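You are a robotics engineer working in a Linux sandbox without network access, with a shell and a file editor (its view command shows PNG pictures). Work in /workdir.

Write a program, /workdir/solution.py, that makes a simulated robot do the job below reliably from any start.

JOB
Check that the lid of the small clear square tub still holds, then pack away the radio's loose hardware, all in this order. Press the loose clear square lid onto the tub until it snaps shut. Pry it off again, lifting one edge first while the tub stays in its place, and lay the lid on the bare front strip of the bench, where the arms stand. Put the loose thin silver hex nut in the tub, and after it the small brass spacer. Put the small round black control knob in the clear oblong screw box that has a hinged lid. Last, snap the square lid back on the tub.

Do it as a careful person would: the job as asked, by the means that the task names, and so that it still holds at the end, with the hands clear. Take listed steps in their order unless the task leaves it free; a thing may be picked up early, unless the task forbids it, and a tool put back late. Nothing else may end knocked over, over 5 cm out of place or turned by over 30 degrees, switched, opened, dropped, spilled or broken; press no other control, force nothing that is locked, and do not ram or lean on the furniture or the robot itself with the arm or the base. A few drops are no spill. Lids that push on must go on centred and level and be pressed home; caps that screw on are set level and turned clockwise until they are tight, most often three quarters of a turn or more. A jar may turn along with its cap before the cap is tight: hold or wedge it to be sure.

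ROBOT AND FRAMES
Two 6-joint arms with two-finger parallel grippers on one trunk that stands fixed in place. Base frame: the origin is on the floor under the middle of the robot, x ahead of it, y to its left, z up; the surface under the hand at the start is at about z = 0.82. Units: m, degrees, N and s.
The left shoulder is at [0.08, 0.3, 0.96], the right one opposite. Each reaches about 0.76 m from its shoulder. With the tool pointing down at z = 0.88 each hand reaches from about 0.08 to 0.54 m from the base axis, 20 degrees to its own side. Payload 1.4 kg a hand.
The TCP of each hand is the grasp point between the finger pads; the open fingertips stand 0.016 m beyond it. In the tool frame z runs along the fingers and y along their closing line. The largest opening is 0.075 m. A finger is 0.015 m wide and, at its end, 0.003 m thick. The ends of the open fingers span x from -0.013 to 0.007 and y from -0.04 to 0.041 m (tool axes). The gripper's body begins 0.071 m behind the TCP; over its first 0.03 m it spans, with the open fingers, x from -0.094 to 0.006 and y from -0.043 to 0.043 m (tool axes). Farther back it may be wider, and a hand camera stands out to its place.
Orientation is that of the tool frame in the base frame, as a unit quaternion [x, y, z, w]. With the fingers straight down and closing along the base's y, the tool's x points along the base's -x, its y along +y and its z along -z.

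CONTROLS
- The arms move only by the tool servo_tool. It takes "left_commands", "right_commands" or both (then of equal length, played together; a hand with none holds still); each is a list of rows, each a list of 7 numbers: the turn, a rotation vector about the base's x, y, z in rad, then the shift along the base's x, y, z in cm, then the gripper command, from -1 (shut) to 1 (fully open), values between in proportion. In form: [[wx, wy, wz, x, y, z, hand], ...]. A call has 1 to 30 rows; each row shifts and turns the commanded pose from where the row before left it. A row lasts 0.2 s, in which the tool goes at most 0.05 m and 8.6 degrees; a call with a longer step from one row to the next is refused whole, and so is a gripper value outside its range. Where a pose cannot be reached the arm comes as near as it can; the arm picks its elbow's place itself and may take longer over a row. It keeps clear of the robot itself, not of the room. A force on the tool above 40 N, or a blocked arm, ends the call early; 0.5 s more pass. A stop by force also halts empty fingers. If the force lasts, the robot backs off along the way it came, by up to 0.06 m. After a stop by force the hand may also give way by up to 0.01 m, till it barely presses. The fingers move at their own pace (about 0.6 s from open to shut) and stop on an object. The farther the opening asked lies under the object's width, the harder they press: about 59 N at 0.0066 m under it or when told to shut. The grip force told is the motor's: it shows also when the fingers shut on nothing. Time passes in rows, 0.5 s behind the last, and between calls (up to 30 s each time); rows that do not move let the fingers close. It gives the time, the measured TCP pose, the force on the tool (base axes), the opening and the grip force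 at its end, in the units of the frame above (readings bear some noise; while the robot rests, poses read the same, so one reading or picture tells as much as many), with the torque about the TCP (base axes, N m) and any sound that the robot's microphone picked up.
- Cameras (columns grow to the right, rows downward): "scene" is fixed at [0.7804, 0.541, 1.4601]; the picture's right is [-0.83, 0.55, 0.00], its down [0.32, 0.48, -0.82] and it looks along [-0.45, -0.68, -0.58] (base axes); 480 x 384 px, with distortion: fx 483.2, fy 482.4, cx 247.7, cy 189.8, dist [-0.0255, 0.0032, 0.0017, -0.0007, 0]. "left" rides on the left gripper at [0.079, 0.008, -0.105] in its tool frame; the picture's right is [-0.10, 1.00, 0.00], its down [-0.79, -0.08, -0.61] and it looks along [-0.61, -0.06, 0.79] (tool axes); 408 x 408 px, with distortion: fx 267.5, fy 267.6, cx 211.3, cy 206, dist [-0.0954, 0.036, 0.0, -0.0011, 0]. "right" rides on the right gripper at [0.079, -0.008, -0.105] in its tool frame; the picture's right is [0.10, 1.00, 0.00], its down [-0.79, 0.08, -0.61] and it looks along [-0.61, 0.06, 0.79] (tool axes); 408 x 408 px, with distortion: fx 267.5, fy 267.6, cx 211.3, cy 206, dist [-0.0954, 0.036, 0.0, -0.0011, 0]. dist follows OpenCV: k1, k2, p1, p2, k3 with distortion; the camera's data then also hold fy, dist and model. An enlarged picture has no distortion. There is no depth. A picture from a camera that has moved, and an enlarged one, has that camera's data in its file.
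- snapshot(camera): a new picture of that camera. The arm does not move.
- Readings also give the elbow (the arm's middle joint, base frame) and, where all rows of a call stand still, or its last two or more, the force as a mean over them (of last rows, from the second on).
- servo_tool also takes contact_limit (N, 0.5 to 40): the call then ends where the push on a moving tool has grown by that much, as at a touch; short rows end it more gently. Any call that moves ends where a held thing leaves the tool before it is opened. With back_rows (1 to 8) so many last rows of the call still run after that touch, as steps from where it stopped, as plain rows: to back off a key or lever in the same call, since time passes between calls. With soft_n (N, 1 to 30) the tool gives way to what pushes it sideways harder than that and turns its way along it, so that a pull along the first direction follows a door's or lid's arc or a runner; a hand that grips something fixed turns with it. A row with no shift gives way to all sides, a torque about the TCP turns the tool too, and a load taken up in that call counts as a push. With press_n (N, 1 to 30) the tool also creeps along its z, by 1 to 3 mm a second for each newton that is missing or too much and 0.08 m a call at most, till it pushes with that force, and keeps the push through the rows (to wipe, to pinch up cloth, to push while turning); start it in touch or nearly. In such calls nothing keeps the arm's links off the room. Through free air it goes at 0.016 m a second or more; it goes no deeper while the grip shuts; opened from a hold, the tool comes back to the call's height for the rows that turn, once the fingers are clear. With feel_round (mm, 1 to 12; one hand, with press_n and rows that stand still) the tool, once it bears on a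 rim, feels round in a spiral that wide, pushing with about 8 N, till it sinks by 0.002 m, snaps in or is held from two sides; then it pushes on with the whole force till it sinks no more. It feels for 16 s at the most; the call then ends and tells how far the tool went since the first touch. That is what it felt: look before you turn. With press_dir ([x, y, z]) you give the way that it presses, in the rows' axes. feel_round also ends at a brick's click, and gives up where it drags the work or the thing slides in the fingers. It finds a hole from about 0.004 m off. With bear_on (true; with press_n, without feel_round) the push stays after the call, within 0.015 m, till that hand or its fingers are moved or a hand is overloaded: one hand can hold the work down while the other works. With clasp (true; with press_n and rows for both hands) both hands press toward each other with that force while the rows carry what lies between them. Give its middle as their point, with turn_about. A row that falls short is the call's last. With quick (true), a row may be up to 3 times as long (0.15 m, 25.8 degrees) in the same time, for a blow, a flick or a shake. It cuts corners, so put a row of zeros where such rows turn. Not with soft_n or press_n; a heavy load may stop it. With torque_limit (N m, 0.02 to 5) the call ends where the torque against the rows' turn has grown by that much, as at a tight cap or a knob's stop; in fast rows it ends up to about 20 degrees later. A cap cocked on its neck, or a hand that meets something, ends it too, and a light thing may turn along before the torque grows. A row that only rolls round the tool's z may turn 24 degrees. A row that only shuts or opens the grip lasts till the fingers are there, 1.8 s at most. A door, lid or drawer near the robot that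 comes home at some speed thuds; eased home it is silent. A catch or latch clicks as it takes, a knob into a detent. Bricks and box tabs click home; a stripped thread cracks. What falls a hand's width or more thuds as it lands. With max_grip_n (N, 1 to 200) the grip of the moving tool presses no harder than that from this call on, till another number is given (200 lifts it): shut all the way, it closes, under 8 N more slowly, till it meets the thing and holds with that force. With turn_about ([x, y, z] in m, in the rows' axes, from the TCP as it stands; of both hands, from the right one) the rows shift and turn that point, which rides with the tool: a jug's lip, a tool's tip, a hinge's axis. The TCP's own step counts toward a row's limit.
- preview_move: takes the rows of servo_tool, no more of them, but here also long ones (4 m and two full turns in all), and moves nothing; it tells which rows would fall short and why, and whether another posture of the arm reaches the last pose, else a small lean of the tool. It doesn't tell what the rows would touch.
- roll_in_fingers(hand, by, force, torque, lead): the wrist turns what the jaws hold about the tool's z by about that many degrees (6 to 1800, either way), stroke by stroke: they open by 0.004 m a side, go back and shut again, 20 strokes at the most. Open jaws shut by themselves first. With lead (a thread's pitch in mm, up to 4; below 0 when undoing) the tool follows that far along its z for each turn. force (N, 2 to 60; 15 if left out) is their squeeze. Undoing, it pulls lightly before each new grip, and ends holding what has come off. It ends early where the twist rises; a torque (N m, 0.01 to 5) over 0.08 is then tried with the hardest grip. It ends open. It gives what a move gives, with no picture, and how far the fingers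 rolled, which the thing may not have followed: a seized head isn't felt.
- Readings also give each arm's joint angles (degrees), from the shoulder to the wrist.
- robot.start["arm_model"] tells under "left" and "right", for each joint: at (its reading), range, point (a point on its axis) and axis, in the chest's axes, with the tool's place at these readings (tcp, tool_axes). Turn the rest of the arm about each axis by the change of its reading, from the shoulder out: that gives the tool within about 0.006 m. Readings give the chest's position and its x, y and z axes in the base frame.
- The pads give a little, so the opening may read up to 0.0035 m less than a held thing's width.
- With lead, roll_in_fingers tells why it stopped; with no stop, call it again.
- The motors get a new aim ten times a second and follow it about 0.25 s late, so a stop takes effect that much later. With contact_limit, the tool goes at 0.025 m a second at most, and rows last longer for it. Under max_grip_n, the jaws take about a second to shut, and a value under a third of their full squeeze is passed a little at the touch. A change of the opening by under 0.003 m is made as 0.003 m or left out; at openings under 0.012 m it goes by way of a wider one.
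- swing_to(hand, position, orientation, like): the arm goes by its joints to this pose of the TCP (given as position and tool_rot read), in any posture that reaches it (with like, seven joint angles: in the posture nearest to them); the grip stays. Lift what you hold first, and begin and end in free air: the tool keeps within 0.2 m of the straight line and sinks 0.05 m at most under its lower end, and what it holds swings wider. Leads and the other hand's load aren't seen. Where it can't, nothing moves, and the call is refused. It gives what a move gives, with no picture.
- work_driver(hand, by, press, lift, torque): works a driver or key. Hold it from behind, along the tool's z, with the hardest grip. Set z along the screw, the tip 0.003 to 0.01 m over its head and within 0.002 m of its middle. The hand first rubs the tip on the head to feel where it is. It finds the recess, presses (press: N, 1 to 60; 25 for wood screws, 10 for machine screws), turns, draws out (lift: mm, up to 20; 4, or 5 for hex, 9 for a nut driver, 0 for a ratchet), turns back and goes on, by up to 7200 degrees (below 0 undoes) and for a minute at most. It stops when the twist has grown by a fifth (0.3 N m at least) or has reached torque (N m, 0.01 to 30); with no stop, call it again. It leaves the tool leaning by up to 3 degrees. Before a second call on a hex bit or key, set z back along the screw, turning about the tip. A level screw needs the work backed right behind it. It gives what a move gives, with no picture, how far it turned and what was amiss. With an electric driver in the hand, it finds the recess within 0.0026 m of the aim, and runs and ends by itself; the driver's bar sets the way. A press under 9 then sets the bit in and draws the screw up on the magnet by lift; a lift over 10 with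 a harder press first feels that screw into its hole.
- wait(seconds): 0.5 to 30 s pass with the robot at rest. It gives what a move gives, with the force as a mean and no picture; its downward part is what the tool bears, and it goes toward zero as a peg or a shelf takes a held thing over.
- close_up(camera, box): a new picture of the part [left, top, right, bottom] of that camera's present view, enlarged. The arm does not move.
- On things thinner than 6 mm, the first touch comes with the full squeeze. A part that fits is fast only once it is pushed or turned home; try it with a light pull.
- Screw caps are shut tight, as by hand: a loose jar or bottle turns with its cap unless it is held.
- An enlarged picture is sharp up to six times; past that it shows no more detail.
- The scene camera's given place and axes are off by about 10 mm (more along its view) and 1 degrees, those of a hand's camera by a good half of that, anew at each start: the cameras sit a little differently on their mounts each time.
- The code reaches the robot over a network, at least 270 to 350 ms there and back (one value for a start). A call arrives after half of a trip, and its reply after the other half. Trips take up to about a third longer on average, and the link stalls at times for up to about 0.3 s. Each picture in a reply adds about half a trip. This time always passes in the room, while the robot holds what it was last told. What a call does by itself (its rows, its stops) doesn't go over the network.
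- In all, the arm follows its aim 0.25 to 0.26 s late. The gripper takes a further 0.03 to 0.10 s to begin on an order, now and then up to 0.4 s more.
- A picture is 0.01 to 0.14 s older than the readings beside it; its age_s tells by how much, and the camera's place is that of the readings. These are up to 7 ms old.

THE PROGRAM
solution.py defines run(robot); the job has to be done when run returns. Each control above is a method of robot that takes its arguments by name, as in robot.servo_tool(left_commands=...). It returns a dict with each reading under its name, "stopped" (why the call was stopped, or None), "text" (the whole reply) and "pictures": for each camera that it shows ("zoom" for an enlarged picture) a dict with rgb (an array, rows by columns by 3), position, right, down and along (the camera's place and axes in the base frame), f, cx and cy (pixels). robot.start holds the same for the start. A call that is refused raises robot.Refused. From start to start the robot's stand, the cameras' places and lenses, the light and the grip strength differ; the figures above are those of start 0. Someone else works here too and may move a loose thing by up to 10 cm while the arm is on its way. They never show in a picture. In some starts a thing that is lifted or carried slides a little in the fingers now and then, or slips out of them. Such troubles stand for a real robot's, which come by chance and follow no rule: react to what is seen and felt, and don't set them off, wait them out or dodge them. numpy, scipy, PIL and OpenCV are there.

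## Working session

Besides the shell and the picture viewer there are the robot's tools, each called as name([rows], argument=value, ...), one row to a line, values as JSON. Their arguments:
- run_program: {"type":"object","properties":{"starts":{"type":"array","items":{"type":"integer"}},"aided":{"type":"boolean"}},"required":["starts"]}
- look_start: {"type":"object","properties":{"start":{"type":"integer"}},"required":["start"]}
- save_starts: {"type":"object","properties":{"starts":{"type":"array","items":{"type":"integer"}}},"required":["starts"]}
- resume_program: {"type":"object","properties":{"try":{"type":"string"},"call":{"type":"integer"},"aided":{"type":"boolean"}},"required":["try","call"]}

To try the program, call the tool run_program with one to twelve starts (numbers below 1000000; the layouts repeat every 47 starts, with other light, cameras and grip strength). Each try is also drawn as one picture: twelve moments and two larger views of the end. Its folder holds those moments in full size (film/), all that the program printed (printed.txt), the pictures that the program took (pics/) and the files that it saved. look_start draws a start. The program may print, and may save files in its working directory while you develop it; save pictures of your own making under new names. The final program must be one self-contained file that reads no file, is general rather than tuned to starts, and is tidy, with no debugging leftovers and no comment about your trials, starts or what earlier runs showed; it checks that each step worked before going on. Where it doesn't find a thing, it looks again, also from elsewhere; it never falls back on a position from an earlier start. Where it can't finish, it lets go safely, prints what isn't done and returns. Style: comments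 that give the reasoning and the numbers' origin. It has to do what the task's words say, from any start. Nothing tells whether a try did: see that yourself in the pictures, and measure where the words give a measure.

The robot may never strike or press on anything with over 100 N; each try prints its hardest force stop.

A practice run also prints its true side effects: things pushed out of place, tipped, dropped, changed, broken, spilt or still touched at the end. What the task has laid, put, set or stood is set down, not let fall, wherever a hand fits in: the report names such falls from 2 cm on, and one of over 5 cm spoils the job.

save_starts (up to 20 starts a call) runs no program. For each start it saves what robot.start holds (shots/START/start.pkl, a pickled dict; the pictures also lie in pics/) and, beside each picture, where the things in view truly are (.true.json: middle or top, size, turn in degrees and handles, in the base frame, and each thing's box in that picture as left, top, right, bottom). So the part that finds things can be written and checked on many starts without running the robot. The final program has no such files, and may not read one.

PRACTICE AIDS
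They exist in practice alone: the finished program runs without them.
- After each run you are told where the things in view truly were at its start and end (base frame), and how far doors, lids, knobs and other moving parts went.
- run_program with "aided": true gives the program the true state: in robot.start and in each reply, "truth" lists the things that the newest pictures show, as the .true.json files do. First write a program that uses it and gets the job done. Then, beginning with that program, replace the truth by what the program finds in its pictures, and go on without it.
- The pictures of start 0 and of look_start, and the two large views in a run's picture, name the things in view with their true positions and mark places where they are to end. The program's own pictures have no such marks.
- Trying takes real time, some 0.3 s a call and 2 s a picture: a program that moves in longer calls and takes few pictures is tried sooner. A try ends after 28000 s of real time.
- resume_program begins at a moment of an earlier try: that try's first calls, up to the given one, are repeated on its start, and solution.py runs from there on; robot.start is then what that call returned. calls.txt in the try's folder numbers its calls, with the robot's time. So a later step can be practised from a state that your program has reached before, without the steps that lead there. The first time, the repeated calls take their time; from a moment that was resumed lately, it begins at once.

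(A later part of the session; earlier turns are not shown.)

```bash
cd /workdir && sed -n 305,415p src/40_job.py; cat src/35_room.py
```

```text
            p, R = load.pose_for(foot + UP * 0.001, yaw + swing)
            p = p + UP * max(0, pinch(foot + UP * 0.001, R)[2] - p[2])       # the tips may stand out below it
            # 0.08 m from all else leaves room for the open fingers, and for two hands at the tub.
            free = min(self.clearance(np.array([foot + UP * 0.002])) / 0.08, 1)
            score = self.rate(arm, p, R, OPEN) + 2 * free - np.linalg.norm(p - here) - 8 * back - 0.003 * abs(swing)
            options.append((score, p, R))
        _, p, R = max(options, key=lambda option: option[0])
        self.travel(arm, arm.reach(p + UP * 0.015, R))
        arm.look()
        arm.move(p, R, pace=0.005, once=True)
        self.release(arm, arm.gap() + 0.012)
        arm.move(p + UP * HOVER, R)

    def let_go(self):
        """Bring both hands to rest, empty and clear of everything, from whatever they were doing."""
        for arm in self.arms:
            if arm.wound.any():
                play({arm: arm.unwinding()})
            if arm.load and arm.load.thing is self.lid and self.snapped:
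                self.release(arm, OPEN)
            elif arm.load and arm.gap() < arm.load.thing.size[1] * 0.9 - 0.003:
                self.release(arm, 0.012)
            elif not arm.load and arm.opening == 0:
                arm.grip(min(arm.gap() + 0.012, OPEN))
        for arm in sorted(self.arms, key=lambda arm: bool(arm.load)):
            if arm.load:
                self.lay_down(arm)
            self.park(arm)
            arm.grip(OPEN)

    # ---- the steps

    def take_lid(self, goals):
        """Leaning by about 25 degrees, the hand's camera sees the whole lid between the fingers."""
        return self.pick(self.lid, (25, 15, 35), goals, force=40)

    def lid_rating(self, arm, lean):
        """How well a hand at this lean could bring the lid to the tub."""
        point = self.tub.foot + UP * TUB_HEIGHT
        return max(self.rate(arm, pinch(point, R), R, OPEN, [self.tub])
                   for R in (tool_axes(self.tub.seen.yaw + yaw, lean) for yaw in range(0, 360, 90)))

    def way_into_tub(self, arm, lean):
        """The best rating, and the hand's axes, for reaching into the tub. Square to its walls, the
        fingers have most room. More lean gives more reach; 20 degrees more dip a part's end by 3 mm."""
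        options = []
        for yaw, more in product(range(0, 360, 15), (0, 10, 20)):
            R = tool_axes(self.tub.seen.yaw + yaw, lean + more)
            rating = self.rate(arm, pinch(self.tub.foot + UP * 0.004, R), R, 0.025, [self.tub])
            options.append((rating - abs(nearest_angle(yaw, 0, 90)) / 60 - more / 200, R))
        return max(options, key=lambda option: option[0])

    def over_tub(self, arm, lean):
        """Bring a hand over the tub, wherever that now stands. Returns the hand's axes."""
        for _ in range(TRIES):
            R = self.way_into_tub(arm, lean)[1]
            self.travel(arm, arm.reach(hover(self.tub.foot, R), R))
            if self.still_there(arm, self.tub):
                return R
        raise Failed("the tub cannot be made out from close by")

    def seen_in_tub(self, arm, part, lean):
        """Look for a part in the tub, and if it is not there, elsewhere. Tells whether it is in the tub."""
        arm.grip(OPEN)
        self.over_tub(arm, lean)
        seen = part.spot(arm.zoom(arm.look(), self.tub.foot, 0.04), self.tub.foot, 0.025)
        if seen.score > 0.75 * part.sure:            # there is no clutter in there to mistake for it
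            part.seen = seen
        else:
            self.find(part)
        return self.tub.holds(part.foot)

    def place_in_tub(self, R, gap):
        """The TCP for letting go over the tub's floor: fingers clear of the walls, parts apart."""
        axes, options = self.tub.seen.axes(), []
        for offset in product(np.arange(-0.012, 0.013, 0.003), repeat=2):
            # The floor is 1 mm thick and the hand comes to rest within 1.5 mm: 2 mm of fall are left.
            p = pinch(self.tub.foot + axes[:, :2] @ offset + UP * 0.0035, R)
            points = (hand_points(gap) @ R.T + p - self.tub.foot) @ axes
            free = 0.029 - np.abs(points[points[:, 2] < TUB_HEIGHT + 0.003, :2]).max()
            apart = min(np.linalg.norm(np.subtract(offset, other)) for other in self.taken or [(0, 0)])
            options.append((3 * min(free, 0.006) + apart, p))
        return max(options, key=lambda option: option[0])[1]

    def close_tub(self):
        """Take the lid and press it on the tub till it snaps."""
        if not self.snapped:
            arm = self.take_lid(self.lid_rating)
            for _ in range(3):
                # Two misses point to an error of sight, which would repeat: then try 1 mm aside, all round.
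                self.press_on(arm, about("z", 135 * self.misses)[:, 0] * 0.001 * (self.misses > 1))
                self.misses = 0 if self.snapped else self.misses + 1
                if self.snapped:
                    break
            else:
                raise Failed("the lid does not snap on")
            self.release(arm, OPEN)
            R = arm.pose()[1]
            arm.move(hover(self.tub.foot + UP * TUB_HEIGHT, R, 0.035), R)
            self.still_there(arm, self.shut)

    def measure_lid(self, arm):
        """Bring the lid's pose in the hand up to date. Returns the close picture, or None if it cannot."""
        view = arm.look()
        (p, R), load = arm.pose(), arm.load
        axes = R @ load.axes
        top = p + R @ load.foot + axes[:, 2] * LID_HEIGHT
        close = arm.zoom(view, top, 0.052)
        fit = fit_tilted_lid(close, top, axes, R[:, 1])
        if fit:
            arm.load = Load(self.lid, arm, fit[0] - fit[1][:, 2] * LID_HEIGHT, fit[1])


# ------------------------------------------------------------------ room to move

def hand_points(gap):
    """Points on the gripper's surface, in tool axes, as measured in pictures of it."""
    points = []
    # A finger is a wedge that widens by 43 degrees towards -x and thickens by 18 degrees.
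    for back in np.arange(0, 0.081, 0.004):
        points += product(np.linspace(-min(TIP_HALF + 0.93 * back, 0.08), TIP_HALF, 3),
                          np.outer([-1, 1], gap / 2 + np.array([0, 0.002 + 0.3 * back])).ravel(), [TIP - back])
    wide = max(0.045, gap / 2 + 0.033)               # the open fingers' carriages stand out of the body
    points += product(np.linspace(-0.094, 0.006, 6), np.linspace(-wide, wide, 7), (-0.064, -0.087))
    points += product((0.072, 0.1), (-0.022, 0, 0.022), (-0.101, -0.129))                   # the camera
    points += [(-0.044 + 0.03 * np.cos(a), 0.03 * np.sin(a), z)                             # the wrist
               for a, z in product(np.arange(0, 6, 0.5), (-0.11, -0.15, -0.19))]
    return np.array(points)


def pinch(point, R):
    """The TCP at which the fingertips reach down to `point` and take what lies there between them.
    A leaning hand has one corner of its tips lowest, and grips near that corner."""
    lowest = min((R @ [side * TIP_HALF, 0, TIP])[2] for side in (-1, 1))
    middle = R @ [np.clip(-R[2, 0] * 0.008, -0.004, 0.004), 0, TIP]
    return point - [middle[0], middle[1], lowest]


def open_ground(view):
    """1 where a view shows bench or mat: the largest patch that is not dark, green or glaring."""
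    red, green, blue = np.log(blur(view.rgb, 1) + 5).transpose(2, 0, 1)
    light, green = (red + green + blue) / 3, green - (red + blue) / 2
    light -= np.percentile(light, 70)
    ground = (light > -0.65) & (blur(light, 2) < 0.3) & (green < np.median(green) + 0.08)
    ground = cv2.morphologyEx(ground.astype(np.uint8), cv2.MORPH_OPEN, np.ones((5, 5)))
    _, labels, stats, _ = cv2.connectedComponentsWithStats(ground, connectivity=4)
    return np.float32(labels == 1 + np.argmax(stats[1:, cv2.CC_STAT_AREA]))


class Clutter:
    """The radio and the other dark things on the bench. Space is free where any view sees through
    it to open ground; the rest counts as filled, up to the radio's height."""
    CELL, HEIGHT = 0.003, 0.048
    CORNER = np.array([0.3, -0.45, BENCH])           # the arms' own plinth lies nearer than this

    def __init__(self, views, loose):
        cells = np.stack(np.meshgrid(np.arange(200), np.arange(300), np.arange(32), indexing="ij"), -1)
        points = self.CORNER + cells * self.CELL
        filled = points[..., 2] < BENCH + self.HEIGHT + 1e-6
        for view in views:
            filled &= view.sample(open_ground(view), points.reshape(200, -1, 3)).reshape(filled.shape) < 0.5
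        for thing in loose:                          # these may move, so they are kept track of apart
            filled &= thing.distance(points) > 0.012
        filled = np.logical_or.accumulate(filled[..., ::-1], axis=2)[..., ::-1]
        self.field = (ndimage.distance_transform_edt(~filled) - ndimage.distance_transform_edt(filled)) * self.CELL

    def distance(self, points):
        cells = np.moveaxis((points - self.CORNER) / self.CELL, -1, 0)
        return ndimage.map_coordinates(self.field, cells, order=1, mode="nearest")


def plan_drop(arm, knob, box, clutter):
    """The joint angles that hold the knob (a point in tool axes) lowest over the box's floor, with
    the hand clear of all else, and the fall that is left then; None and no end if there are none.

    The box stands at the very end of the arm's reach, behind the radio, so this is searched for
    among all postures."""
    hand, axes = hand_points(0.027), box.seen.axes()
    far = np.sign(axes[0, 1])                        # its lid stands open along the far side
    (long, wide, high), thin = box.size / 2, 0.001
    walls = [([side * long, 0, high], [thin, wide, high]) for side in (-1, 1)]
    walls += [([0, side * wide, high], [long, thin, high]) for side in (-1, 1)]
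    # The shoulder lowers the hand on an arc, which passes 4 mm nearer to that lid than it ends.
    walls += [([0, far * (wide + 0.01), 0.056], [long, 0.01, 0.03])]
    pan = np.radians(heading(box.foot - arm.chain.points[0])) * np.sign(arm.chain.axes[0, 2])
    error = arm.error(np.r_[pan, np.radians([80, 30, 15, 90, 0])])

    def judge(postures):
        p, R = arm.chain.many(postures.T)
        p, R = p + error[:3], turn(error[3:]) @ R
        points, middle = hand @ R.transpose(0, 2, 1) + p[:, None], p + R @ knob
        inside = box.size[:2] / 2 - 0.0105 - np.abs((middle - box.foot) @ axes)[:, :2]    # wall and knob
        local = (points - box.foot) @ axes
        gaps = [box_distance(local, *wall, np.eye(3)).min(axis=1) for wall in walls]
        gaps += [clutter.distance(points).min(axis=1), points[..., 2].min(axis=1) - BENCH - 0.002]
        # With the closing line steeper than 35 degrees, the knob could stay on the lower finger.
        short = np.c_[0.004 - np.transpose(gaps), 0.006 - inside, (np.abs(R[:, 2, 1]) - 0.57) * 0.1]
        fall = middle[:, 2] - BENCH - 0.011
        # Out here the hand may be 5 mm from where it is reckoned, so more room is worth some fall.
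        # So is a bent elbow: 0.5 mm for each degree.
        spare = np.minimum(inside.min(axis=1), 0.015) / 3 + np.minimum(np.min(gaps, axis=0), 0.008)
        spare += 0.03 * np.minimum(postures[2], np.radians(42))
        cost = np.maximum(fall, 0.015) + 2 * np.maximum(fall - 0.04, 0) - spare
        return cost, np.maximum(short, 0).sum(axis=1), fall

    # With the elbow under 22 degrees, the robot's own solver goes astray; 30 leave room for slack.
    bounds = np.c_[np.r_[pan - 0.3, np.radians([45, 30, -40, 40])], np.r_[pan + 0.3, np.radians([105, 90, 70, 140])]]
    rolls = np.linspace(arm.chain.low[5] + 0.1, arm.chain.high[5] - 0.1, 4)
    found = [evolve(lambda q: np.dot([1, 8, 0], judge(q)), [*bounds, roll], popsize=10, maxiter=150, tol=0.002,
                    seed=0) for roll in zip(rolls, rolls[1:])]
    q = min(found, key=lambda result: result.fun).x
    _, short, fall = judge(q[:, None])
    return (q, fall[0]) if short[0] < 0.002 else (None, np.inf)
```

```bash
cd /workdir && cat src/30_things.py src/31_parts.py
```

```text
# ------------------------------------------------------------------ things in pictures

class Seen:
    """Where a thing was seen: its middle, its heading in degrees, and how clear the sight was."""

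    def __init__(self, centre, yaw=0.0, score=0.0, tilt=np.eye(3)):
        self.centre, self.yaw, self.score, self.tilt = np.array(centre, float), yaw, score, tilt
        self.rise = np.zeros(3)

    def axes(self):
        return self.tilt @ about("z", self.yaw)


def top_down(view, centre, half, step):
    """The view laid onto a level patch, as log brightness (so contrasts are ratios), and its grid."""
    grid = level_grid(np.asarray(centre, float), half, step)
    return np.log(view.sample(view.gray, grid) + 5), grid


class Outline:
    """A rounded rectangle that shows as a bright line (a clear rim) or as a bright face (the lid)."""

    def __init__(self, size, line):
        self.size, self.line = np.array(size), line
        self.straight = self.size - 0.014            # the corners are rounded by 5 to 7 mm
        self.contrast = 0.1 if line else 0.16        # as it usually shows, in log brightness

    def answer(self, profile, step):
        """How much each place along axis 0, which runs outwards, looks like this outline."""
        reach = round((0.0015 if self.line else 0.001) / step)
        inner, outer = np.roll(profile, reach, 0), np.roll(profile, -reach, 0)
        return profile - np.maximum(inner, outer) if self.line else inner - outer

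    def search(self, view, centre, half):
        """The best place in a level patch. The score, up to 1, is that of its two weakest sides."""
        step = 0.0005
        top, grid = top_down(view, centre, half + self.size.max() / 2, step)
        top, middle, results = blur(top, 0.8), (len(top) - 1) / 2, []
        # The tub's floor has the lid's outline too. Of two such faces, the brighter one wins.
        bonus = cv2.medianBlur(np.uint8(top * 40), 81) / 40 * (0 if self.line else 0.5)
        for yaw in range(0, 90 if self.size[0] == self.size[1] else 180, 2):
            warp = cv2.getRotationMatrix2D((middle, middle), yaw, 1)
            turned, sides = cv2.warpAffine(top, warp, top.shape), []
            for axis, image in enumerate([turned.T, turned]):
                for sign in (1, -1):
                    # Clipped at its usual contrast, so that a glint counts for no more than an edge.
                    edge = np.clip(self.answer(cv2.blur(image[::sign], (7, 1)), step) / self.contrast, -1, 1)
                    edge = cv2.blur(edge, (round(self.straight[1 - axis] / step), 1))
                    edge = np.roll(cv2.dilate(edge, np.ones((3, 1))), -round(self.size[axis] / 2 / step), 0)[::sign]
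                    sides.append(edge if axis else edge.T)
            pairs = [sides[i] + sides[j] for i in range(4) for j in range(i)]
            score = np.min(pairs, axis=0) / 2
            _, peak, _, place = cv2.minMaxLoc(score + cv2.warpAffine(np.float32(bonus), warp, top.shape))
            pixel = cv2.invertAffineTransform(warp) @ [*place, 1]
            results.append((peak, Seen(grid[0, 0] + np.r_[pixel * step, 0], yaw, score[place[::-1]])))
        return max(results, key=lambda result: result[0])[1]

    def measure(self, view, centre, axes, window):
        """Points on the outline, near where it is expected, for five pieces of each side.
        Each is (place along the side, side's normal, distance out, contrast) in the thing's plane."""
        step, found = 0.00005, []
        across = np.arange(-window - 0.0015, window + 0.0015, step)
        for normal in np.array([[1, 0], [0, 1], [-1, 0], [0, -1]]):
            along = np.array([-normal[1], normal[0]])
            out, length = abs(normal) @ self.size / 2, abs(along) @ self.straight
            run = np.linspace(-length / 2, length / 2, 200)
            flat = (out + across)[:, None, None] * normal + run[None, :, None] * along
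            strip = np.log(view.sample(view.gray, centre + flat @ axes[:, :2].T) + 5)
            profiles = cv2.GaussianBlur(strip.reshape(len(across), 5, -1).mean(axis=2), (1, 0), 0, sigmaY=5)
            if self.line:
                answers = self.answer(profiles, step)
            else:
                answers = np.roll(profiles, 10, 0) - np.roll(profiles, -10, 0)
            answers, places = answers[30:-30], run.reshape(5, -1).mean(axis=1)
            for place, peak, contrast in zip(places, answers.argmax(axis=0), answers.max(axis=0)):
                if contrast > 0.04 and 0 < peak < len(answers) - 1:
                    found.append([place, *normal, across[30 + peak], contrast])
        return np.array(found).reshape(-1, 5)

    def fit(self, view, centre, axes, level=True):
        """Fit the outline in space; its known size gives its distance. Returns its middle, its axes
        and the contrasts of those of the 20 pieces that bear the fit out."""
        for window in (0.003, 0.002, 0.0012):
            found = self.measure(view, centre, axes, window)
            if len(found) < 8:
                return centre, axes, np.zeros(0)
            place, normal, out = found[:, 0], found[:, 1:3], found[:, 3]
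            points = normal * self.size / 2 + place[:, None] * normal[:, ::-1] * [-1, 1]
            # A point that stands above the plane shows farther from the camera's foot.
            eye = (view.t - centre) @ axes
            lift = np.sum((points - eye[:2]) * normal, axis=1) / eye[2]
            A = np.c_[normal, lift, lift * points[:, 1], -lift * points[:, 0], -place]
            stay = np.r_[0.01, 0.01, 0.03, np.full(2, 1.0 if level else 0.001), 0.001]
            x = least_squares(lambda x: np.r_[A @ x - out, x * stay], np.zeros(6),
                              x_scale="jac", loss="cauchy", f_scale=0.0003).x
            centre, axes = centre + axes @ x[:3], axes @ turn(x[3:] * [not level, not level, 1])
        return centre, axes, found[np.abs(A @ x - out) < 0.0004, 4]

    def find(self, view, centre, half):
        """Search and fit. The place is put on the searched plane; `rise` tells how far above that
        plane the outline lies by its size."""
        rough = self.search(view, centre, half)
        middle, axes, pieces = self.fit(view, rough.centre, rough.axes())
        ray = middle - view.t
        seen = Seen(view.t + ray * (centre[2] - view.t[2]) / ray[2], heading(axes[:, 0]),
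                    np.sqrt(max(rough.score, 0) * len(pieces) / 20))
        seen.rise = middle - seen.centre
        return seen


TUB_HEIGHT, LID_HEIGHT, BOX_HEIGHT = 0.024, 0.0045, 0.026
TUB_RIM = Outline((0.0589, 0.0589), line=True)       # the middle of the 1 mm wall
LID_FACE = Outline((0.0618, 0.0618), line=False)     # the milky top; the skirt is 63 mm wide
BOX_RIM = Outline((0.080, 0.056), line=True)
LID_SKIRT = Outline((0.0618, 0.0618), line=True)     # the skirt's lower edge, 4 mm under the face


def find_lid(view, centre, half):
    """The lid is milky: its face is over 0.24 brighter than the bench, the tub's floor under 0.17."""
    seen = LID_FACE.find(view, centre, half)
    top, grid = top_down(view, seen.centre, 0.05, 0.0005)
    out = np.abs((grid - seen.centre) @ seen.axes()).max(axis=2)
    contrast = np.percentile(blur(top, 2)[out < 0.025], 35) - np.percentile(top[abs(out - 0.039) < 0.003], 60)
    seen.score *= np.interp(contrast, (0.1, 0.21), (0, 1))
    return seen


def fit_tilted_lid(view, centre, axes, pivot):
    """The middle and axes of the lid's face, if it is near this pose but may have slid, and tilted
    about the axis `pivot`; else None.

    Seen aslant, the lid has several parallel edges, and a fit may catch the wrong one. The right
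    fit also has the skirt's line where that belongs."""
    best, most = None, 23                            # of 40 pieces; the fingers hide some
    for slide, tilt in sorted(product(range(-6, 7, 2), range(-15, 16, 3)), key=np.linalg.norm):
        middle, face, pieces = LID_FACE.fit(view, centre + UP * slide / 1e3, turn(pivot * np.radians(tilt)) @ axes,
                                            level=False)
        support = len(pieces) + len(LID_SKIRT.measure(view, middle - face[:, 2] * 0.004, face, 0.0008))
        if support > most + 1:
            best, most = (middle, face), support
        if most >= 33:
            break
    return best


def find_fallen_lid(view, centre, half):
    """A lid that has slipped may lie on the tub's rim or lean on something. This searches all poses
    for a milky square with a step in brightness all round."""
    light = np.log(blur(view.gray, 0.001 * view.K[0, 0] / np.linalg.norm(view.t - centre)) + 5)
    ticks = np.linspace(-0.024, 0.024, 7)
    face = np.array(list(product(ticks[::2], ticks[::2], [0])))
    inner, outer = (np.concatenate([np.c_[np.full(7, out), ticks, np.zeros(7)] @ about("z", yaw)
                                    for yaw in range(0, 360, 90)]) for out in (0.029, 0.034))

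    def poses(x):                                    # x, y, its lowest edge's height, two tilts, its heading
        axes = turn(x[3:5].T @ np.eye(2, 3)) @ turn(np.outer(x[5], UP))
        return np.c_[x[:2].T, BENCH + LID_HEIGHT + x[2] + 0.03 * np.abs(axes[:, 2, :2]).sum(axis=1)], axes

    def misfit(x):
        middle, axes = poses(x)
        on, inside, outside = (view.sample(light, points @ axes.transpose(0, 2, 1) + middle[:, None])
                               for points in (face, inner, outer))
        milky = np.percentile(on, 25, axis=1) - np.percentile(outside, 40, axis=1)
        # A step of over 0.7 is that to a black finger, or to nothing at the picture's edge.
        return -(np.interp(inside - outside, (-0.16, 0.16, 0.6, 0.8), (-1, 1, 1, 0)).mean(axis=1)
                 + np.interp(milky, (0, 0.24, 0.6, 0.8), (0, 1, 1, 0)))

    bounds = [*(centre[:2, None] + [-half, half]), (0, TUB_HEIGHT + 0.002), (-0.6, 0.6), (-0.6, 0.6), (-0.9, 0.9)]
    results = [evolve(misfit, bounds, strategy="rand1bin", popsize=20, maxiter=300, seed=seed) for seed in (0, 1)]
    found = min(results, key=lambda result: result.fun)
    rough = [part[0] for part in poses(found.x[:, None])]
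    middle, axes, pieces = LID_FACE.fit(view, *rough, level=False)
    if abs(middle[2] - rough[0][2]) > 0.008:         # seen edge on, its skirt makes it seem large and near
        middle, axes = rough
    tilt = turn(np.cross(UP, axes[:, 2]) / np.sinc(np.arccos(min(axes[2, 2], 1)) / np.pi))
    return Seen(middle, heading(tilt.T @ axes[:, 0]), min(-found.fun - 1, np.sum(pieces < 0.7) / 19), tilt)


def find_nut(view, centre, half):
    """The nut shows as a bright ring, 13.4 mm across. Inside and outside of it, either the bench
    is darker or, on the tub's pale floor, the nut's own edge."""
    step = 0.0003
    top, grid = top_down(view, centre, half + 0.01, step)
    top, sectors = blur(top, 0.8), []
    for angle in np.radians(np.arange(0, 360, 15)):
        hole, bore, ring, edge, around = (
            np.roll(top, np.round(-radius / step * np.array([np.sin(angle), np.cos(angle)])).astype(int), (0, 1))
            for radius in (0.005, 0.0057, 0.0067, 0.0078, 0.009))
        beside = np.maximum(np.minimum(hole, bore), np.minimum(edge, around))
        sectors.append(np.clip((ring - beside - 0.02) / 0.06, -1, 1))
    _, score, _, place = cv2.minMaxLoc(blur(np.mean(sectors, axis=0), 1))
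    centre = grid[place[1], place[0]]
    # Along a circle through its six corners, the brightness rises and falls six times.
    angles = np.radians(np.arange(360))
    circles = np.array([0.0072, 0.0075, 0.0078])[:, None, None] * np.c_[np.cos(angles), np.sin(angles), 0 * angles]
    corner = np.angle(view.sample(view.gray, centre + circles).mean(axis=0) @ np.exp(6j * angles)) / 6
    return Seen(centre, np.degrees(corner), score)


def blobs(mask, grid, areas):
    """The convex outlines (x, y in m) of a mask's patches that have an area in the given range."""
    step = grid[0, 1, 0] - grid[0, 0, 0]
    contours, _ = cv2.findContours(mask.astype(np.uint8), cv2.RETR_EXTERNAL, cv2.CHAIN_APPROX_SIMPLE)
    return [(grid[0, 0, :2] + cv2.convexHull(contour)[:, 0] * step).astype(np.float32)
            for contour in contours if areas[0] < cv2.contourArea(contour) * step ** 2 < areas[1]]


def overlap(a, b):
    """The share of two convex outlines' joint area that both cover."""
    both = cv2.intersectConvexConvex(np.float32(a * 1e3), np.float32(b * 1e3))[0] * 1e-6
    return both / (cv2.contourArea(a) + cv2.contourArea(b) - both)


def cylinder_outline(view, centre, axis, length, radius):
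    """The outline that a cylinder has in a view, laid onto the level plane through its middle."""
    across = np.linalg.svd(np.array([axis]))[2][1:]
    angles = np.radians(np.arange(0, 360, 20))
    ring = radius * np.c_[np.cos(angles), np.sin(angles)] @ across
    rays = centre - view.t + np.r_[ring + axis * length / 2, ring - axis * length / 2]
    return cv2.convexHull(np.float32((view.t + rays * (centre[2] - view.t[2]) / rays[:, 2:])[:, :2]))[:, 0]


def best_cylinder(view, outlines, height, length, radius, upright):
    """The outline that is most like a cylinder's; its score is the overlap."""
    best = Seen(np.zeros(3))
    for outline in outlines:
        middle, sides, yaw = cv2.minAreaRect(outline * 1e3)
        centre = np.array([middle[0] / 1e3, middle[1] / 1e3, height])
        for yaw in [0] if upright else (yaw + 90 * (sides[1] > sides[0]) + np.arange(-12, 13, 3)):
            axis = UP if upright else about("z", yaw)[:, 0]
            score = overlap(outline, cylinder_outline(view, centre, axis, length, radius))
            if score > best.score:
                best = Seen(centre, yaw, score)
    return best


def find_spacer(view, centre, half):
    """The spacer is a rod, 20 by 6 mm, far yellower than the bench in any light."""
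    grid = level_grid(centre, half + 0.012, 0.0003)
    red, green, blue = np.log(blur(view.sample(view.rgb, grid), 1) + 5).transpose(2, 0, 1)
    yellow = (red + green) / 2 - blue
    yellow -= np.median(yellow[blue > np.log(6)]) if blue.max() > np.log(6) else 0
    return best_cylinder(view, blobs(yellow > 0.3, grid, (6e-5, 4e-4)), centre[2], 0.02, 0.003, upright=False)


def find_knob(view, centre, half):
    """The knob is a drum, 17 mm wide and 14 mm high, under half as bright as the bench about it."""
    top, grid = top_down(view, centre, half + 0.03, 0.0005)
    top[cv2.erode(top, np.ones((3, 3))) < np.log(6)] = np.percentile(top, 90)        # outside the picture
    around = cv2.medianBlur(np.uint8(top * 40), 121) / 40
    return best_cylinder(view, blobs(blur(top, 1) < around - 0.55, grid, (1.8e-4, 1.2e-3)),
                         centre[2], 0.014, 0.0085, upright=True)


def find_newcomer(before, after, centre, half):
    """Where a dark thing of the knob's size has turned up between two pictures of a fixed camera."""
    step = 0.0005
    (old, grid), (new, _) = (top_down(view, centre, half, step) for view in (before, after))
    # Against the darkest within half a millimetre, so that a rim that has shifted does not count.
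    darker = blur(cv2.erode(old, np.ones((3, 3))) - new, 1) > 0.15
    darker &= cv2.erode(new, np.ones((9, 9))) > np.log(6)                            # inside the picture
    # The latch and rim of the box's open lid may hide all but the knob's fringes, so what has
    # darkened within a disc is added up. The knob covers 300 square mm, a screw in the box under 45.
    disc = np.float32(cv2.getStructuringElement(cv2.MORPH_ELLIPSE, (45, 45)))
    _, count, _, place = cv2.minMaxLoc(blur(cv2.filter2D(np.float32(darker), -1, disc), 3))
    return Seen(grid[place[1], place[0]], score=float(count * step ** 2 > 80e-6))


def box_distance(points, centre, half, axes):
    """How far points lie outside a box; below 0 inside."""
    out = np.abs((points - centre) @ axes) - half
    return np.linalg.norm(np.maximum(out, 0), axis=-1) + np.minimum(out.max(axis=-1), 0)


class Thing:
    """A thing of the job: its size, how it is found and gripped, and where it was last seen."""

    def __init__(self, name, size, sight, finder, sure, grips=()):
        self.name, self.size = name, np.array(size)
        self.sight, self.level = sight, BENCH + sight    # how far over its foot, and how high, the finder sees it
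        self.finder, self.sure = finder, sure        # `sure` is a score that clutter does not reach
        self.grips = grips                           # (heading of the hand against its own, width)
        self.seen = None

    @property
    def foot(self):
        return self.seen.centre - self.seen.tilt[:, 2] * self.sight

    def spot(self, view, centre=None, half=0.13):
        """What looks most like it in a view, about `centre` or in all of it."""
        centre = view.ground(self.level) if centre is None else centre
        return self.finder(view, np.r_[centre[:2], self.level], half)

    def spot_again(self, view, half):
        """The same about the place where it was last. A loose lid may lie there aslant."""
        seen = self.spot(view, self.foot, half)
        if self.finder is find_lid and self.grips and seen.score < self.sure:
            return find_fallen_lid(view, self.seen.centre, min(half, 0.08))
        return seen

    def accept(self, seen):
        if seen.score >= self.sure:
            self.seen = seen
        return seen.score >= self.sure

    def distance(self, points):
        return box_distance(points, self.foot + UP * self.size[2] / 2, self.size / 2, self.seen.axes())

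    def holds(self, point):
        """Whether a point lies within its walls, seen from above."""
        return self.distance(np.r_[point[:2], BENCH + self.size[2] / 2]) < -0.002
```

```bash
cd /workdir && cat src/20_arms.py
```

```text
# ------------------------------------------------------------------ arms

OPEN = 0.075                 # the largest opening
TIP = 0.016                  # the fingertips stand this far beyond the TCP ...
TIP_HALF = 0.006             # ... and end in an edge that runs this far to either side along the tool's x
# How far friction keeps each joint behind its command, as the readings show it after a move.
DEAD_BAND = np.radians([0.22, 0.58, 0.4, 0.3, 0.3, 0.25])
STIFFNESS = np.array([80, 80, 80, 10, 10, 10.0])     # N m/rad: each joint's torque over its give in a push
POSE_NOISE = np.repeat([0.0005, 0.003], 3)           # what play in the joints leaves unexplained: m, rad
SHOULDER = np.eye(6)[1]
BEND = np.array([0, -0.5, 1, -0.5, 0, 0])            # bends the elbow and draws the hand straight in


def ramp(change, count):
    return np.linspace(0, change, count + 1)[1:]


def damped_solve(jacobian, step):
    return np.linalg.solve(jacobian.T @ jacobian + 1e-6 * np.eye(6), jacobian.T @ step)


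class Link:
    """The connection to the robot, with its newest readings and what it has heard."""

    def __init__(self, robot):
        self.robot, self.readings, self.heard = robot, robot.start, ""
        # What may end a step early. The last three come of a picture that shows nothing of use.
        self.troubles = Failed, robot.Refused, ValueError, IndexError, cv2.error

    def call(self, name, **arguments):
        reply = getattr(self.robot, name)(**arguments)
        if "left_position" in reply:
            self.readings = reply
        self.heard += str(reply.get("heard", "")) + " "
        return reply


class Kinematics:
    """One arm's chain as robot.start describes it. Angles are in rad."""

    def __init__(self, model, chest):
        self.used = [i for i, axis in enumerate(model["axis"]) if any(axis)]
        self.at = np.radians(model["at"])[self.used]
        self.low, self.high = np.radians(model["range"])[self.used].T
        self.axes = np.array(model["axis"])[self.used]
        self.axes /= np.linalg.norm(self.axes, axis=1, keepdims=True)
        self.points = np.array(model["point"])[self.used] + chest
        self.tcp = np.array(model["tcp"]) + chest
        self.tool = Rotation.from_matrix(np.transpose(model["tool_axes"])).as_matrix()
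        # The elbow is straight at 14 degrees; beyond, the arm would fold the other way.
        self.low[2] = np.radians(15)

    def forward(self, q):
        """The TCP, the tool's axes, and the Jacobian (rows: shift, then turn)."""
        R, t, axes, points = np.eye(3), np.zeros(3), [], []
        for axis, point, step in zip(self.axes, self.points, turn(self.axes * (q - self.at)[:, None])):
            axes.append(R @ axis)
            points.append(R @ point + t)
            R, t = R @ step, t + R @ (point - step @ point)
        tcp = R @ self.tcp + t
        return tcp, R @ self.tool, np.c_[np.cross(axes, tcp - np.array(points)), axes].T

    def inverse(self, p, R, q=None):
        """Joint angles within the limits that give this pose, or None."""
        q = self.at if q is None else q
        for _ in range(60):
            here, axes, jacobian = self.forward(q)
            miss = np.r_[p - here, turn_between(axes, R)]
            if np.abs(miss).max() < 2e-5:
                return q
            step = damped_solve(jacobian, miss)
            q = np.clip(q + step / max(1, np.abs(step).max() / 0.3), self.low, self.high)
        return None

    def many(self, postures):
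        """The TCP and the tool's axes for each row of joint angles."""
        R, t = np.eye(3), np.zeros(3)
        for axis, point, angles in zip(self.axes, self.points, (postures - self.at).T):
            step = turn(axis * angles[:, None])
            R, t = R @ step, t + (R @ (point - step @ point)[..., None])[..., 0]
        return R @ self.tcp + t, R @ self.tool


def find_fingertip(view, side):
    """Where the outline of an open finger ends, on the plane of the tips. `view` is in tool axes."""
    step = 0.0001
    grid = level_grid(np.array([0.004, side * 0.039, TIP]), 0.018, step)
    patch = view.sample(view.gray, grid)
    dark, light = np.percentile(patch, 4), np.percentile(patch[:, 200:], 60)
    _, labels, stats, _ = cv2.connectedComponentsWithStats((blur(patch, 2) < (dark + light) / 2).astype(np.uint8))
    finger = labels == 1 + np.argmax(stats[1:, cv2.CC_STAT_AREA])
    end = np.flatnonzero(finger.sum(axis=0) >= 10)[-1]
    return grid[0, 0] + np.array([end, np.nonzero(finger[:, max(end - 20, 0):end + 1])[0].mean(), 0]) * step


class Arm:
    """One arm. All poses that go in and out are true ones over the bench map, not readings."""

    def __init__(self, name, link, bench):
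        self.name, self.link, self.bench = name, link, bench
        self.side = 1 if name == "left" else -1
        self.chain = Kinematics(link.readings["arm_model"][name], np.array(link.readings["chest position"]))
        self.opening, self.load = OPEN, None
        self.wound = np.zeros(6)                     # how far the joints are wound up to push
        self.slack = np.zeros(6)                     # command minus reading of each joint
        self.errors = []                             # (regressors, true minus read pose) of each picture
        self.weights, self.rest = np.zeros(15), np.zeros(6)
        p, R = self.read()
        told_R, told_t = View(link.readings["pictures"][name]).told
        self.camera = R.T @ told_R, R.T @ (told_t - p)   # in tool axes

    # ---- readings

    def reading(self, what):
        return np.array(self.link.readings[f"{self.name}_{what}"], float)

    def read(self):
        return self.reading("position"), Rotation.from_quat(self.reading("tool_rot")).as_matrix()

    def joints(self):
        """The joint angles; they are told to 0.1 degrees only, so the finer pose refines them."""
        told = np.radians(self.reading("joint angles"))[self.chain.used]
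        p, R = self.read()
        here, axes, jacobian = self.chain.forward(told)
        return told + damped_solve(jacobian, np.r_[p - here, turn_between(axes, R)])

    def gap(self):
        return float(self.reading("finger_gap"))

    def regressors(self, q):
        """How the true pose departs from the read one for: an offset in each joint, sag in the three
        that bear weight, a shift of the whole arm, and a turn of the hand. Scaled to likely sizes."""
        p, R, jacobian = self.chain.forward(q)
        weight_torque = np.r_[-UP, np.cross(R @ [-0.044, 0, -0.12], -UP)] @ jacobian
        return np.c_[jacobian * 0.03, (jacobian * weight_torque)[:, 1:4] * 0.05,
                     np.eye(6, 3) * 0.01, np.r_[np.zeros((3, 3)), R] * 0.01]

    def error(self, q):
        return self.regressors(q) @ self.weights + self.rest

    def pose(self):
        p, R = self.read()
        error = self.error(self.joints())
        return p + error[:3], turn(error[3:]) @ R

    def pose_at(self, q):
        p, R, _ = self.chain.forward(q)
        error = self.error(q)
        return p + error[:3], turn(error[3:]) @ R

    def posture(self, p, R):
        """The joint angles at which the tool truly has this pose, or None."""
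        q = self.joints()
        for _ in range(3):
            error = self.error(q)
            q = self.chain.inverse(p - error[:3], turn(-error[3:]) @ R, q)
            if q is None:
                break
        return q

    def room(self, p, R):
        """Degrees that the joint nearest to its end has left at this pose; -1 if out of reach."""
        q = self.posture(p, R)
        return -1 if q is None else np.degrees(np.minimum(q - self.chain.low, self.chain.high - q).min())

    # ---- pictures

    def snapshot(self):
        """A picture, posed by the readings as corrected so far."""
        p, R = self.pose()
        picture = self.link.call("snapshot", camera=self.name)["pictures"][self.name]
        return View(picture, (R @ self.camera[0], p + R @ self.camera[1]))

    def look(self):
        """A picture, posed by the bench map where that can be done; the arm learns from it."""
        view = self.snapshot()
        view.located = self.bench.locate(view)
        if view.located:
            self.learn(view, self.joints(), *self.read())
        return view

    def zoom(self, view, centre, radius):
        """An enlarged picture around a point, from where `view` was just taken."""
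        return zoom(self.link, self.name, view, centre, radius)

    def learn(self, view, q, read_p, read_R):
        """Refit the error model, and make it exact at the pose of this newest picture."""
        R = view.R @ self.camera[0].T
        error = np.r_[view.t - R @ self.camera[1] - read_p, turn_between(read_R, R)]
        self.errors.append((self.regressors(q) / POSE_NOISE[:, None], error / POSE_NOISE))
        A, b = map(np.concatenate, zip(*self.errors))
        self.weights = np.linalg.solve(A.T @ A + np.eye(A.shape[1]), A.T @ b)
        self.rest = error - self.regressors(q) @ self.weights

    def calibrate_camera(self):
        """Find where the camera truly sits on the hand, from the open fingertips in its picture."""
        view = self.snapshot()
        view.R, view.t = R, t = self.camera
        close = self.zoom(view, np.array([0.004, 0, TIP]), 0.062)
        seen = (np.array([find_fingertip(close, side) for side in (-1, 1)]) - t) @ R
        # Seen from the camera's side, a finger's outline ends at this corner of its tip.
        corners = np.array([[0.0066, side * (self.gap() / 2 + 0.0018), 0.014] for side in (-1, 1)])

        def misfit(x):
            local = (corners - t - x[3:]) @ turn(x[:3]) @ R
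            return np.r_[(local[:, :2] / local[:, 2:] - seen[:, :2] / seen[:, 2:]).ravel() / 0.001,
                         x / np.repeat([0.006, 0.005], 3)]

        x = least_squares(misfit, np.zeros(6), x_scale=0.01).x
        self.camera = turn(x[:3]) @ R, t + x[3:]

    # ---- moves

    def rows(self, path):
        """The rows that take the joints' commands along a path, which counts from where they are now."""
        poses = list(zip(*self.chain.many(self.joints() + self.slack + np.r_[np.zeros((1, 6)), path])))
        grip = float(np.clip(2 * self.opening / OPEN - 1, -1, 1))
        return [[*map(float, turn_between(a[1], b[1])), *map(float, (b[0] - a[0]) * 100), grip]
                for a, b in zip(poses, poses[1:])]

    def take_up(self, ahead, share):
        """What each joint's command must gain before that joint starts to move towards `ahead`."""
        sign = np.sign(ahead) * (np.abs(ahead) > np.radians(0.05))
        return sign * np.clip(share * DEAD_BAND - sign * self.slack, 0, 3 * DEAD_BAND)

    def winding(self, force, point, torque=0):
        """The path that adds a force, acting at a point of the work, and a torque to what the arm exerts.

        The joints are springs. A command straight into the work would push mostly sideways and bend
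        the soft wrist, so each joint is wound up by just the torque that is needed of it."""
        jacobian = self.chain.forward(self.joints())[2]
        wind = np.r_[force, np.cross(point - self.pose()[0], force) + torque] @ jacobian / STIFFNESS
        wind += np.clip(self.take_up(wind, 0.6), -np.abs(wind), np.abs(wind))
        self.wound += wind
        return ramp(wind, 3)

    def unwinding(self):
        """The path that takes all pushes back."""
        wound, self.wound = self.wound, np.zeros(6)
        return ramp(-wound, 6)

    def drive(self, goal, pace=0.02, once=False):
        """Take all joints evenly to a posture; over 5 cm, the tool's way is straight to 1 mm.

        A move that ends 5 mm off is made once more, unless it is held up from below or `once` is set,
        as for one that may end in touch."""
        for _ in range(2):
            start = self.joints()
            ahead = goal - start
            tenths = np.array(self.rows(ramp(ahead, 10)))
            count = 10 * max(np.linalg.norm(tenths[:, :3], axis=1).max() / 4,
                             np.linalg.norm(tenths[:, 3:6], axis=1).max() / 100) / pace
            play({self: np.linspace(0, ahead, int(count) + 2) + self.take_up(ahead, 1.0)})
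            if once:
                return
            # The slack is only reckoned, never read. A joint that has slid freely trails its command
            # by about the dead band, which keeps the reckoning from drifting.
            slid = np.sign(ahead) * (self.joints() - start) > np.radians(0.5)
            self.slack = np.clip(self.slack, -2 * DEAD_BAND, 2 * DEAD_BAND)
            self.slack += slid * (np.sign(ahead) * DEAD_BAND - self.slack) / 2
            left = self.chain.forward(goal)[0] - self.read()[0]
            if np.linalg.norm(left) < max(0.005, -1.4 * left[2]):
                return

    def reach(self, p, R):
        goal = self.posture(p, R)
        if goal is None:
            raise Failed(f"the {self.name} arm cannot reach {np.round(p, 3)}")
        return goal

    def reach_towards(self, p, R):
        """For looking: the posture for this pose, drawn in by up to 0.1 m if the arm would be stretched."""
        inward = (self.chain.points[0] - p) * [1, 1, 0]
        for back in np.arange(0, 0.1, 0.02):
            goal = self.posture(p + inward * back / np.linalg.norm(inward), R)
            if goal is not None and goal[2] > np.radians(30):
                return goal
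        return self.reach(p + inward * 0.1 / np.linalg.norm(inward), R)

    def move(self, p, R, **options):
        self.drive(self.reach(p, R), **options)

    def raised(self, q, rise):
        """The posture that has the tool so much higher; at the end of reach, by the shoulder alone."""
        p, R, jacobian = self.chain.forward(q)
        higher = self.chain.inverse(p + UP * rise, R, q)
        return q + SHOULDER * rise / jacobian[2, 1] if higher is None else higher

    def miss(self, p, R):
        here, axes = self.pose()
        return np.r_[p - here, turn_between(axes, R)]

    def settle(self, p, R, flat=0.0005, high=0.0015, degrees=0.5, tries=12):
        """Creep up on a nearby pose until within the tolerances; tells whether it got there.

        The joints stick and slip by a few tenths of a degree, at random, so this takes small steps
        that leave alone what is good enough already, and stops at the first good reading."""
        tolerance = np.r_[flat, flat, high, np.full(3, np.radians(degrees))]
        for _ in range(tries):
            miss = self.miss(p, R) / tolerance
            if np.abs(miss).max() < 1:
                return True
            jacobian = self.chain.forward(self.joints())[2]
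            # Slack that friction does not explain means that the hand bears on something.
            if np.linalg.norm(jacobian[:3] @ (self.slack - np.clip(self.slack, -DEAD_BAND, DEAD_BAND))) > 0.012:
                break
            scaled = jacobian / tolerance[:, None]
            # Joints with much friction are spared, and steps fall 30 % short: a slip overshoots.
            ahead = 0.7 * np.linalg.solve(scaled.T @ scaled + np.diag((DEAD_BAND / 4.4e-5) ** 2), scaled.T @ miss)
            play({self: [ahead + self.take_up(ahead, 0.6)]})
        return np.abs(self.miss(p, R) / tolerance).max() < 1

    def sink(self, goal):
        """Lower the outstretched arm to a posture's height, by the shoulder, steering by the first joint.

        Out here friction holds the shoulder back by a degree, which is 12 mm at the hand, so it is only
        ever moved on. With 3 degrees of slack, the hand bears on something."""
        for _ in range(10):
            miss = self.pose_at(goal)[0] - self.pose()[0]
            if miss[2] > -0.003 or self.slack[1] > np.radians(3):
                return
            jacobian = self.chain.forward(self.joints())[2]
            ahead = np.r_[np.linalg.lstsq(jacobian[:3, :2], miss, rcond=None)[0], np.zeros(4)]
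            play({self: ramp(ahead * 0.6 + self.take_up(ahead, 0.6), 3)})

    def grip(self, opening, **options):
        self.opening = opening
        play({self: np.zeros((2, 6))}, **options)


def play(paths, **options):
    """Send the path of one arm, or of both together, and keep account of each joint's slack."""
    commands = {arm: arm.joints() + arm.slack + path[-1] for arm, path in paths.items()}
    rows = {f"{arm.name}_commands": arm.rows(path) for arm, path in paths.items()}
    link, count = next((arm.link, len(path)) for arm, path in paths.items())
    for first in range(0, count, 30):
        stopped = link.call("servo_tool", **{key: rows[key][first:first + 30] for key in rows}, **options)["stopped"]
        if stopped:                                  # the command is then set to the reading
            for arm in paths:
                arm.slack, arm.wound = np.zeros(6), np.zeros(6)
            raise Failed(stopped)
    for arm, command in commands.items():
        arm.slack = command - arm.joints()


def zoom(link, camera, view, centre, radius):
    """An enlarged picture of the ball about `centre`, posed as `view`, the camera's present one."""
    height, width = view.gray.shape
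    u, v = view.project(centre)
    half = np.clip(view.K[0, 0] * radius / ((centre - view.t) @ view.R[:, 2]), height / 12, height / 2 - 1)
    wide = half * width / height
    u, v = np.clip(u, wide, width - 1 - wide), np.clip(v, half, height - 1 - half)
    box = [int(u - wide), int(v - half), int(u + wide), int(v + half)]
    return View(link.call("close_up", camera=camera, box=box)["pictures"]["zoom"], (view.R, view.t))
```

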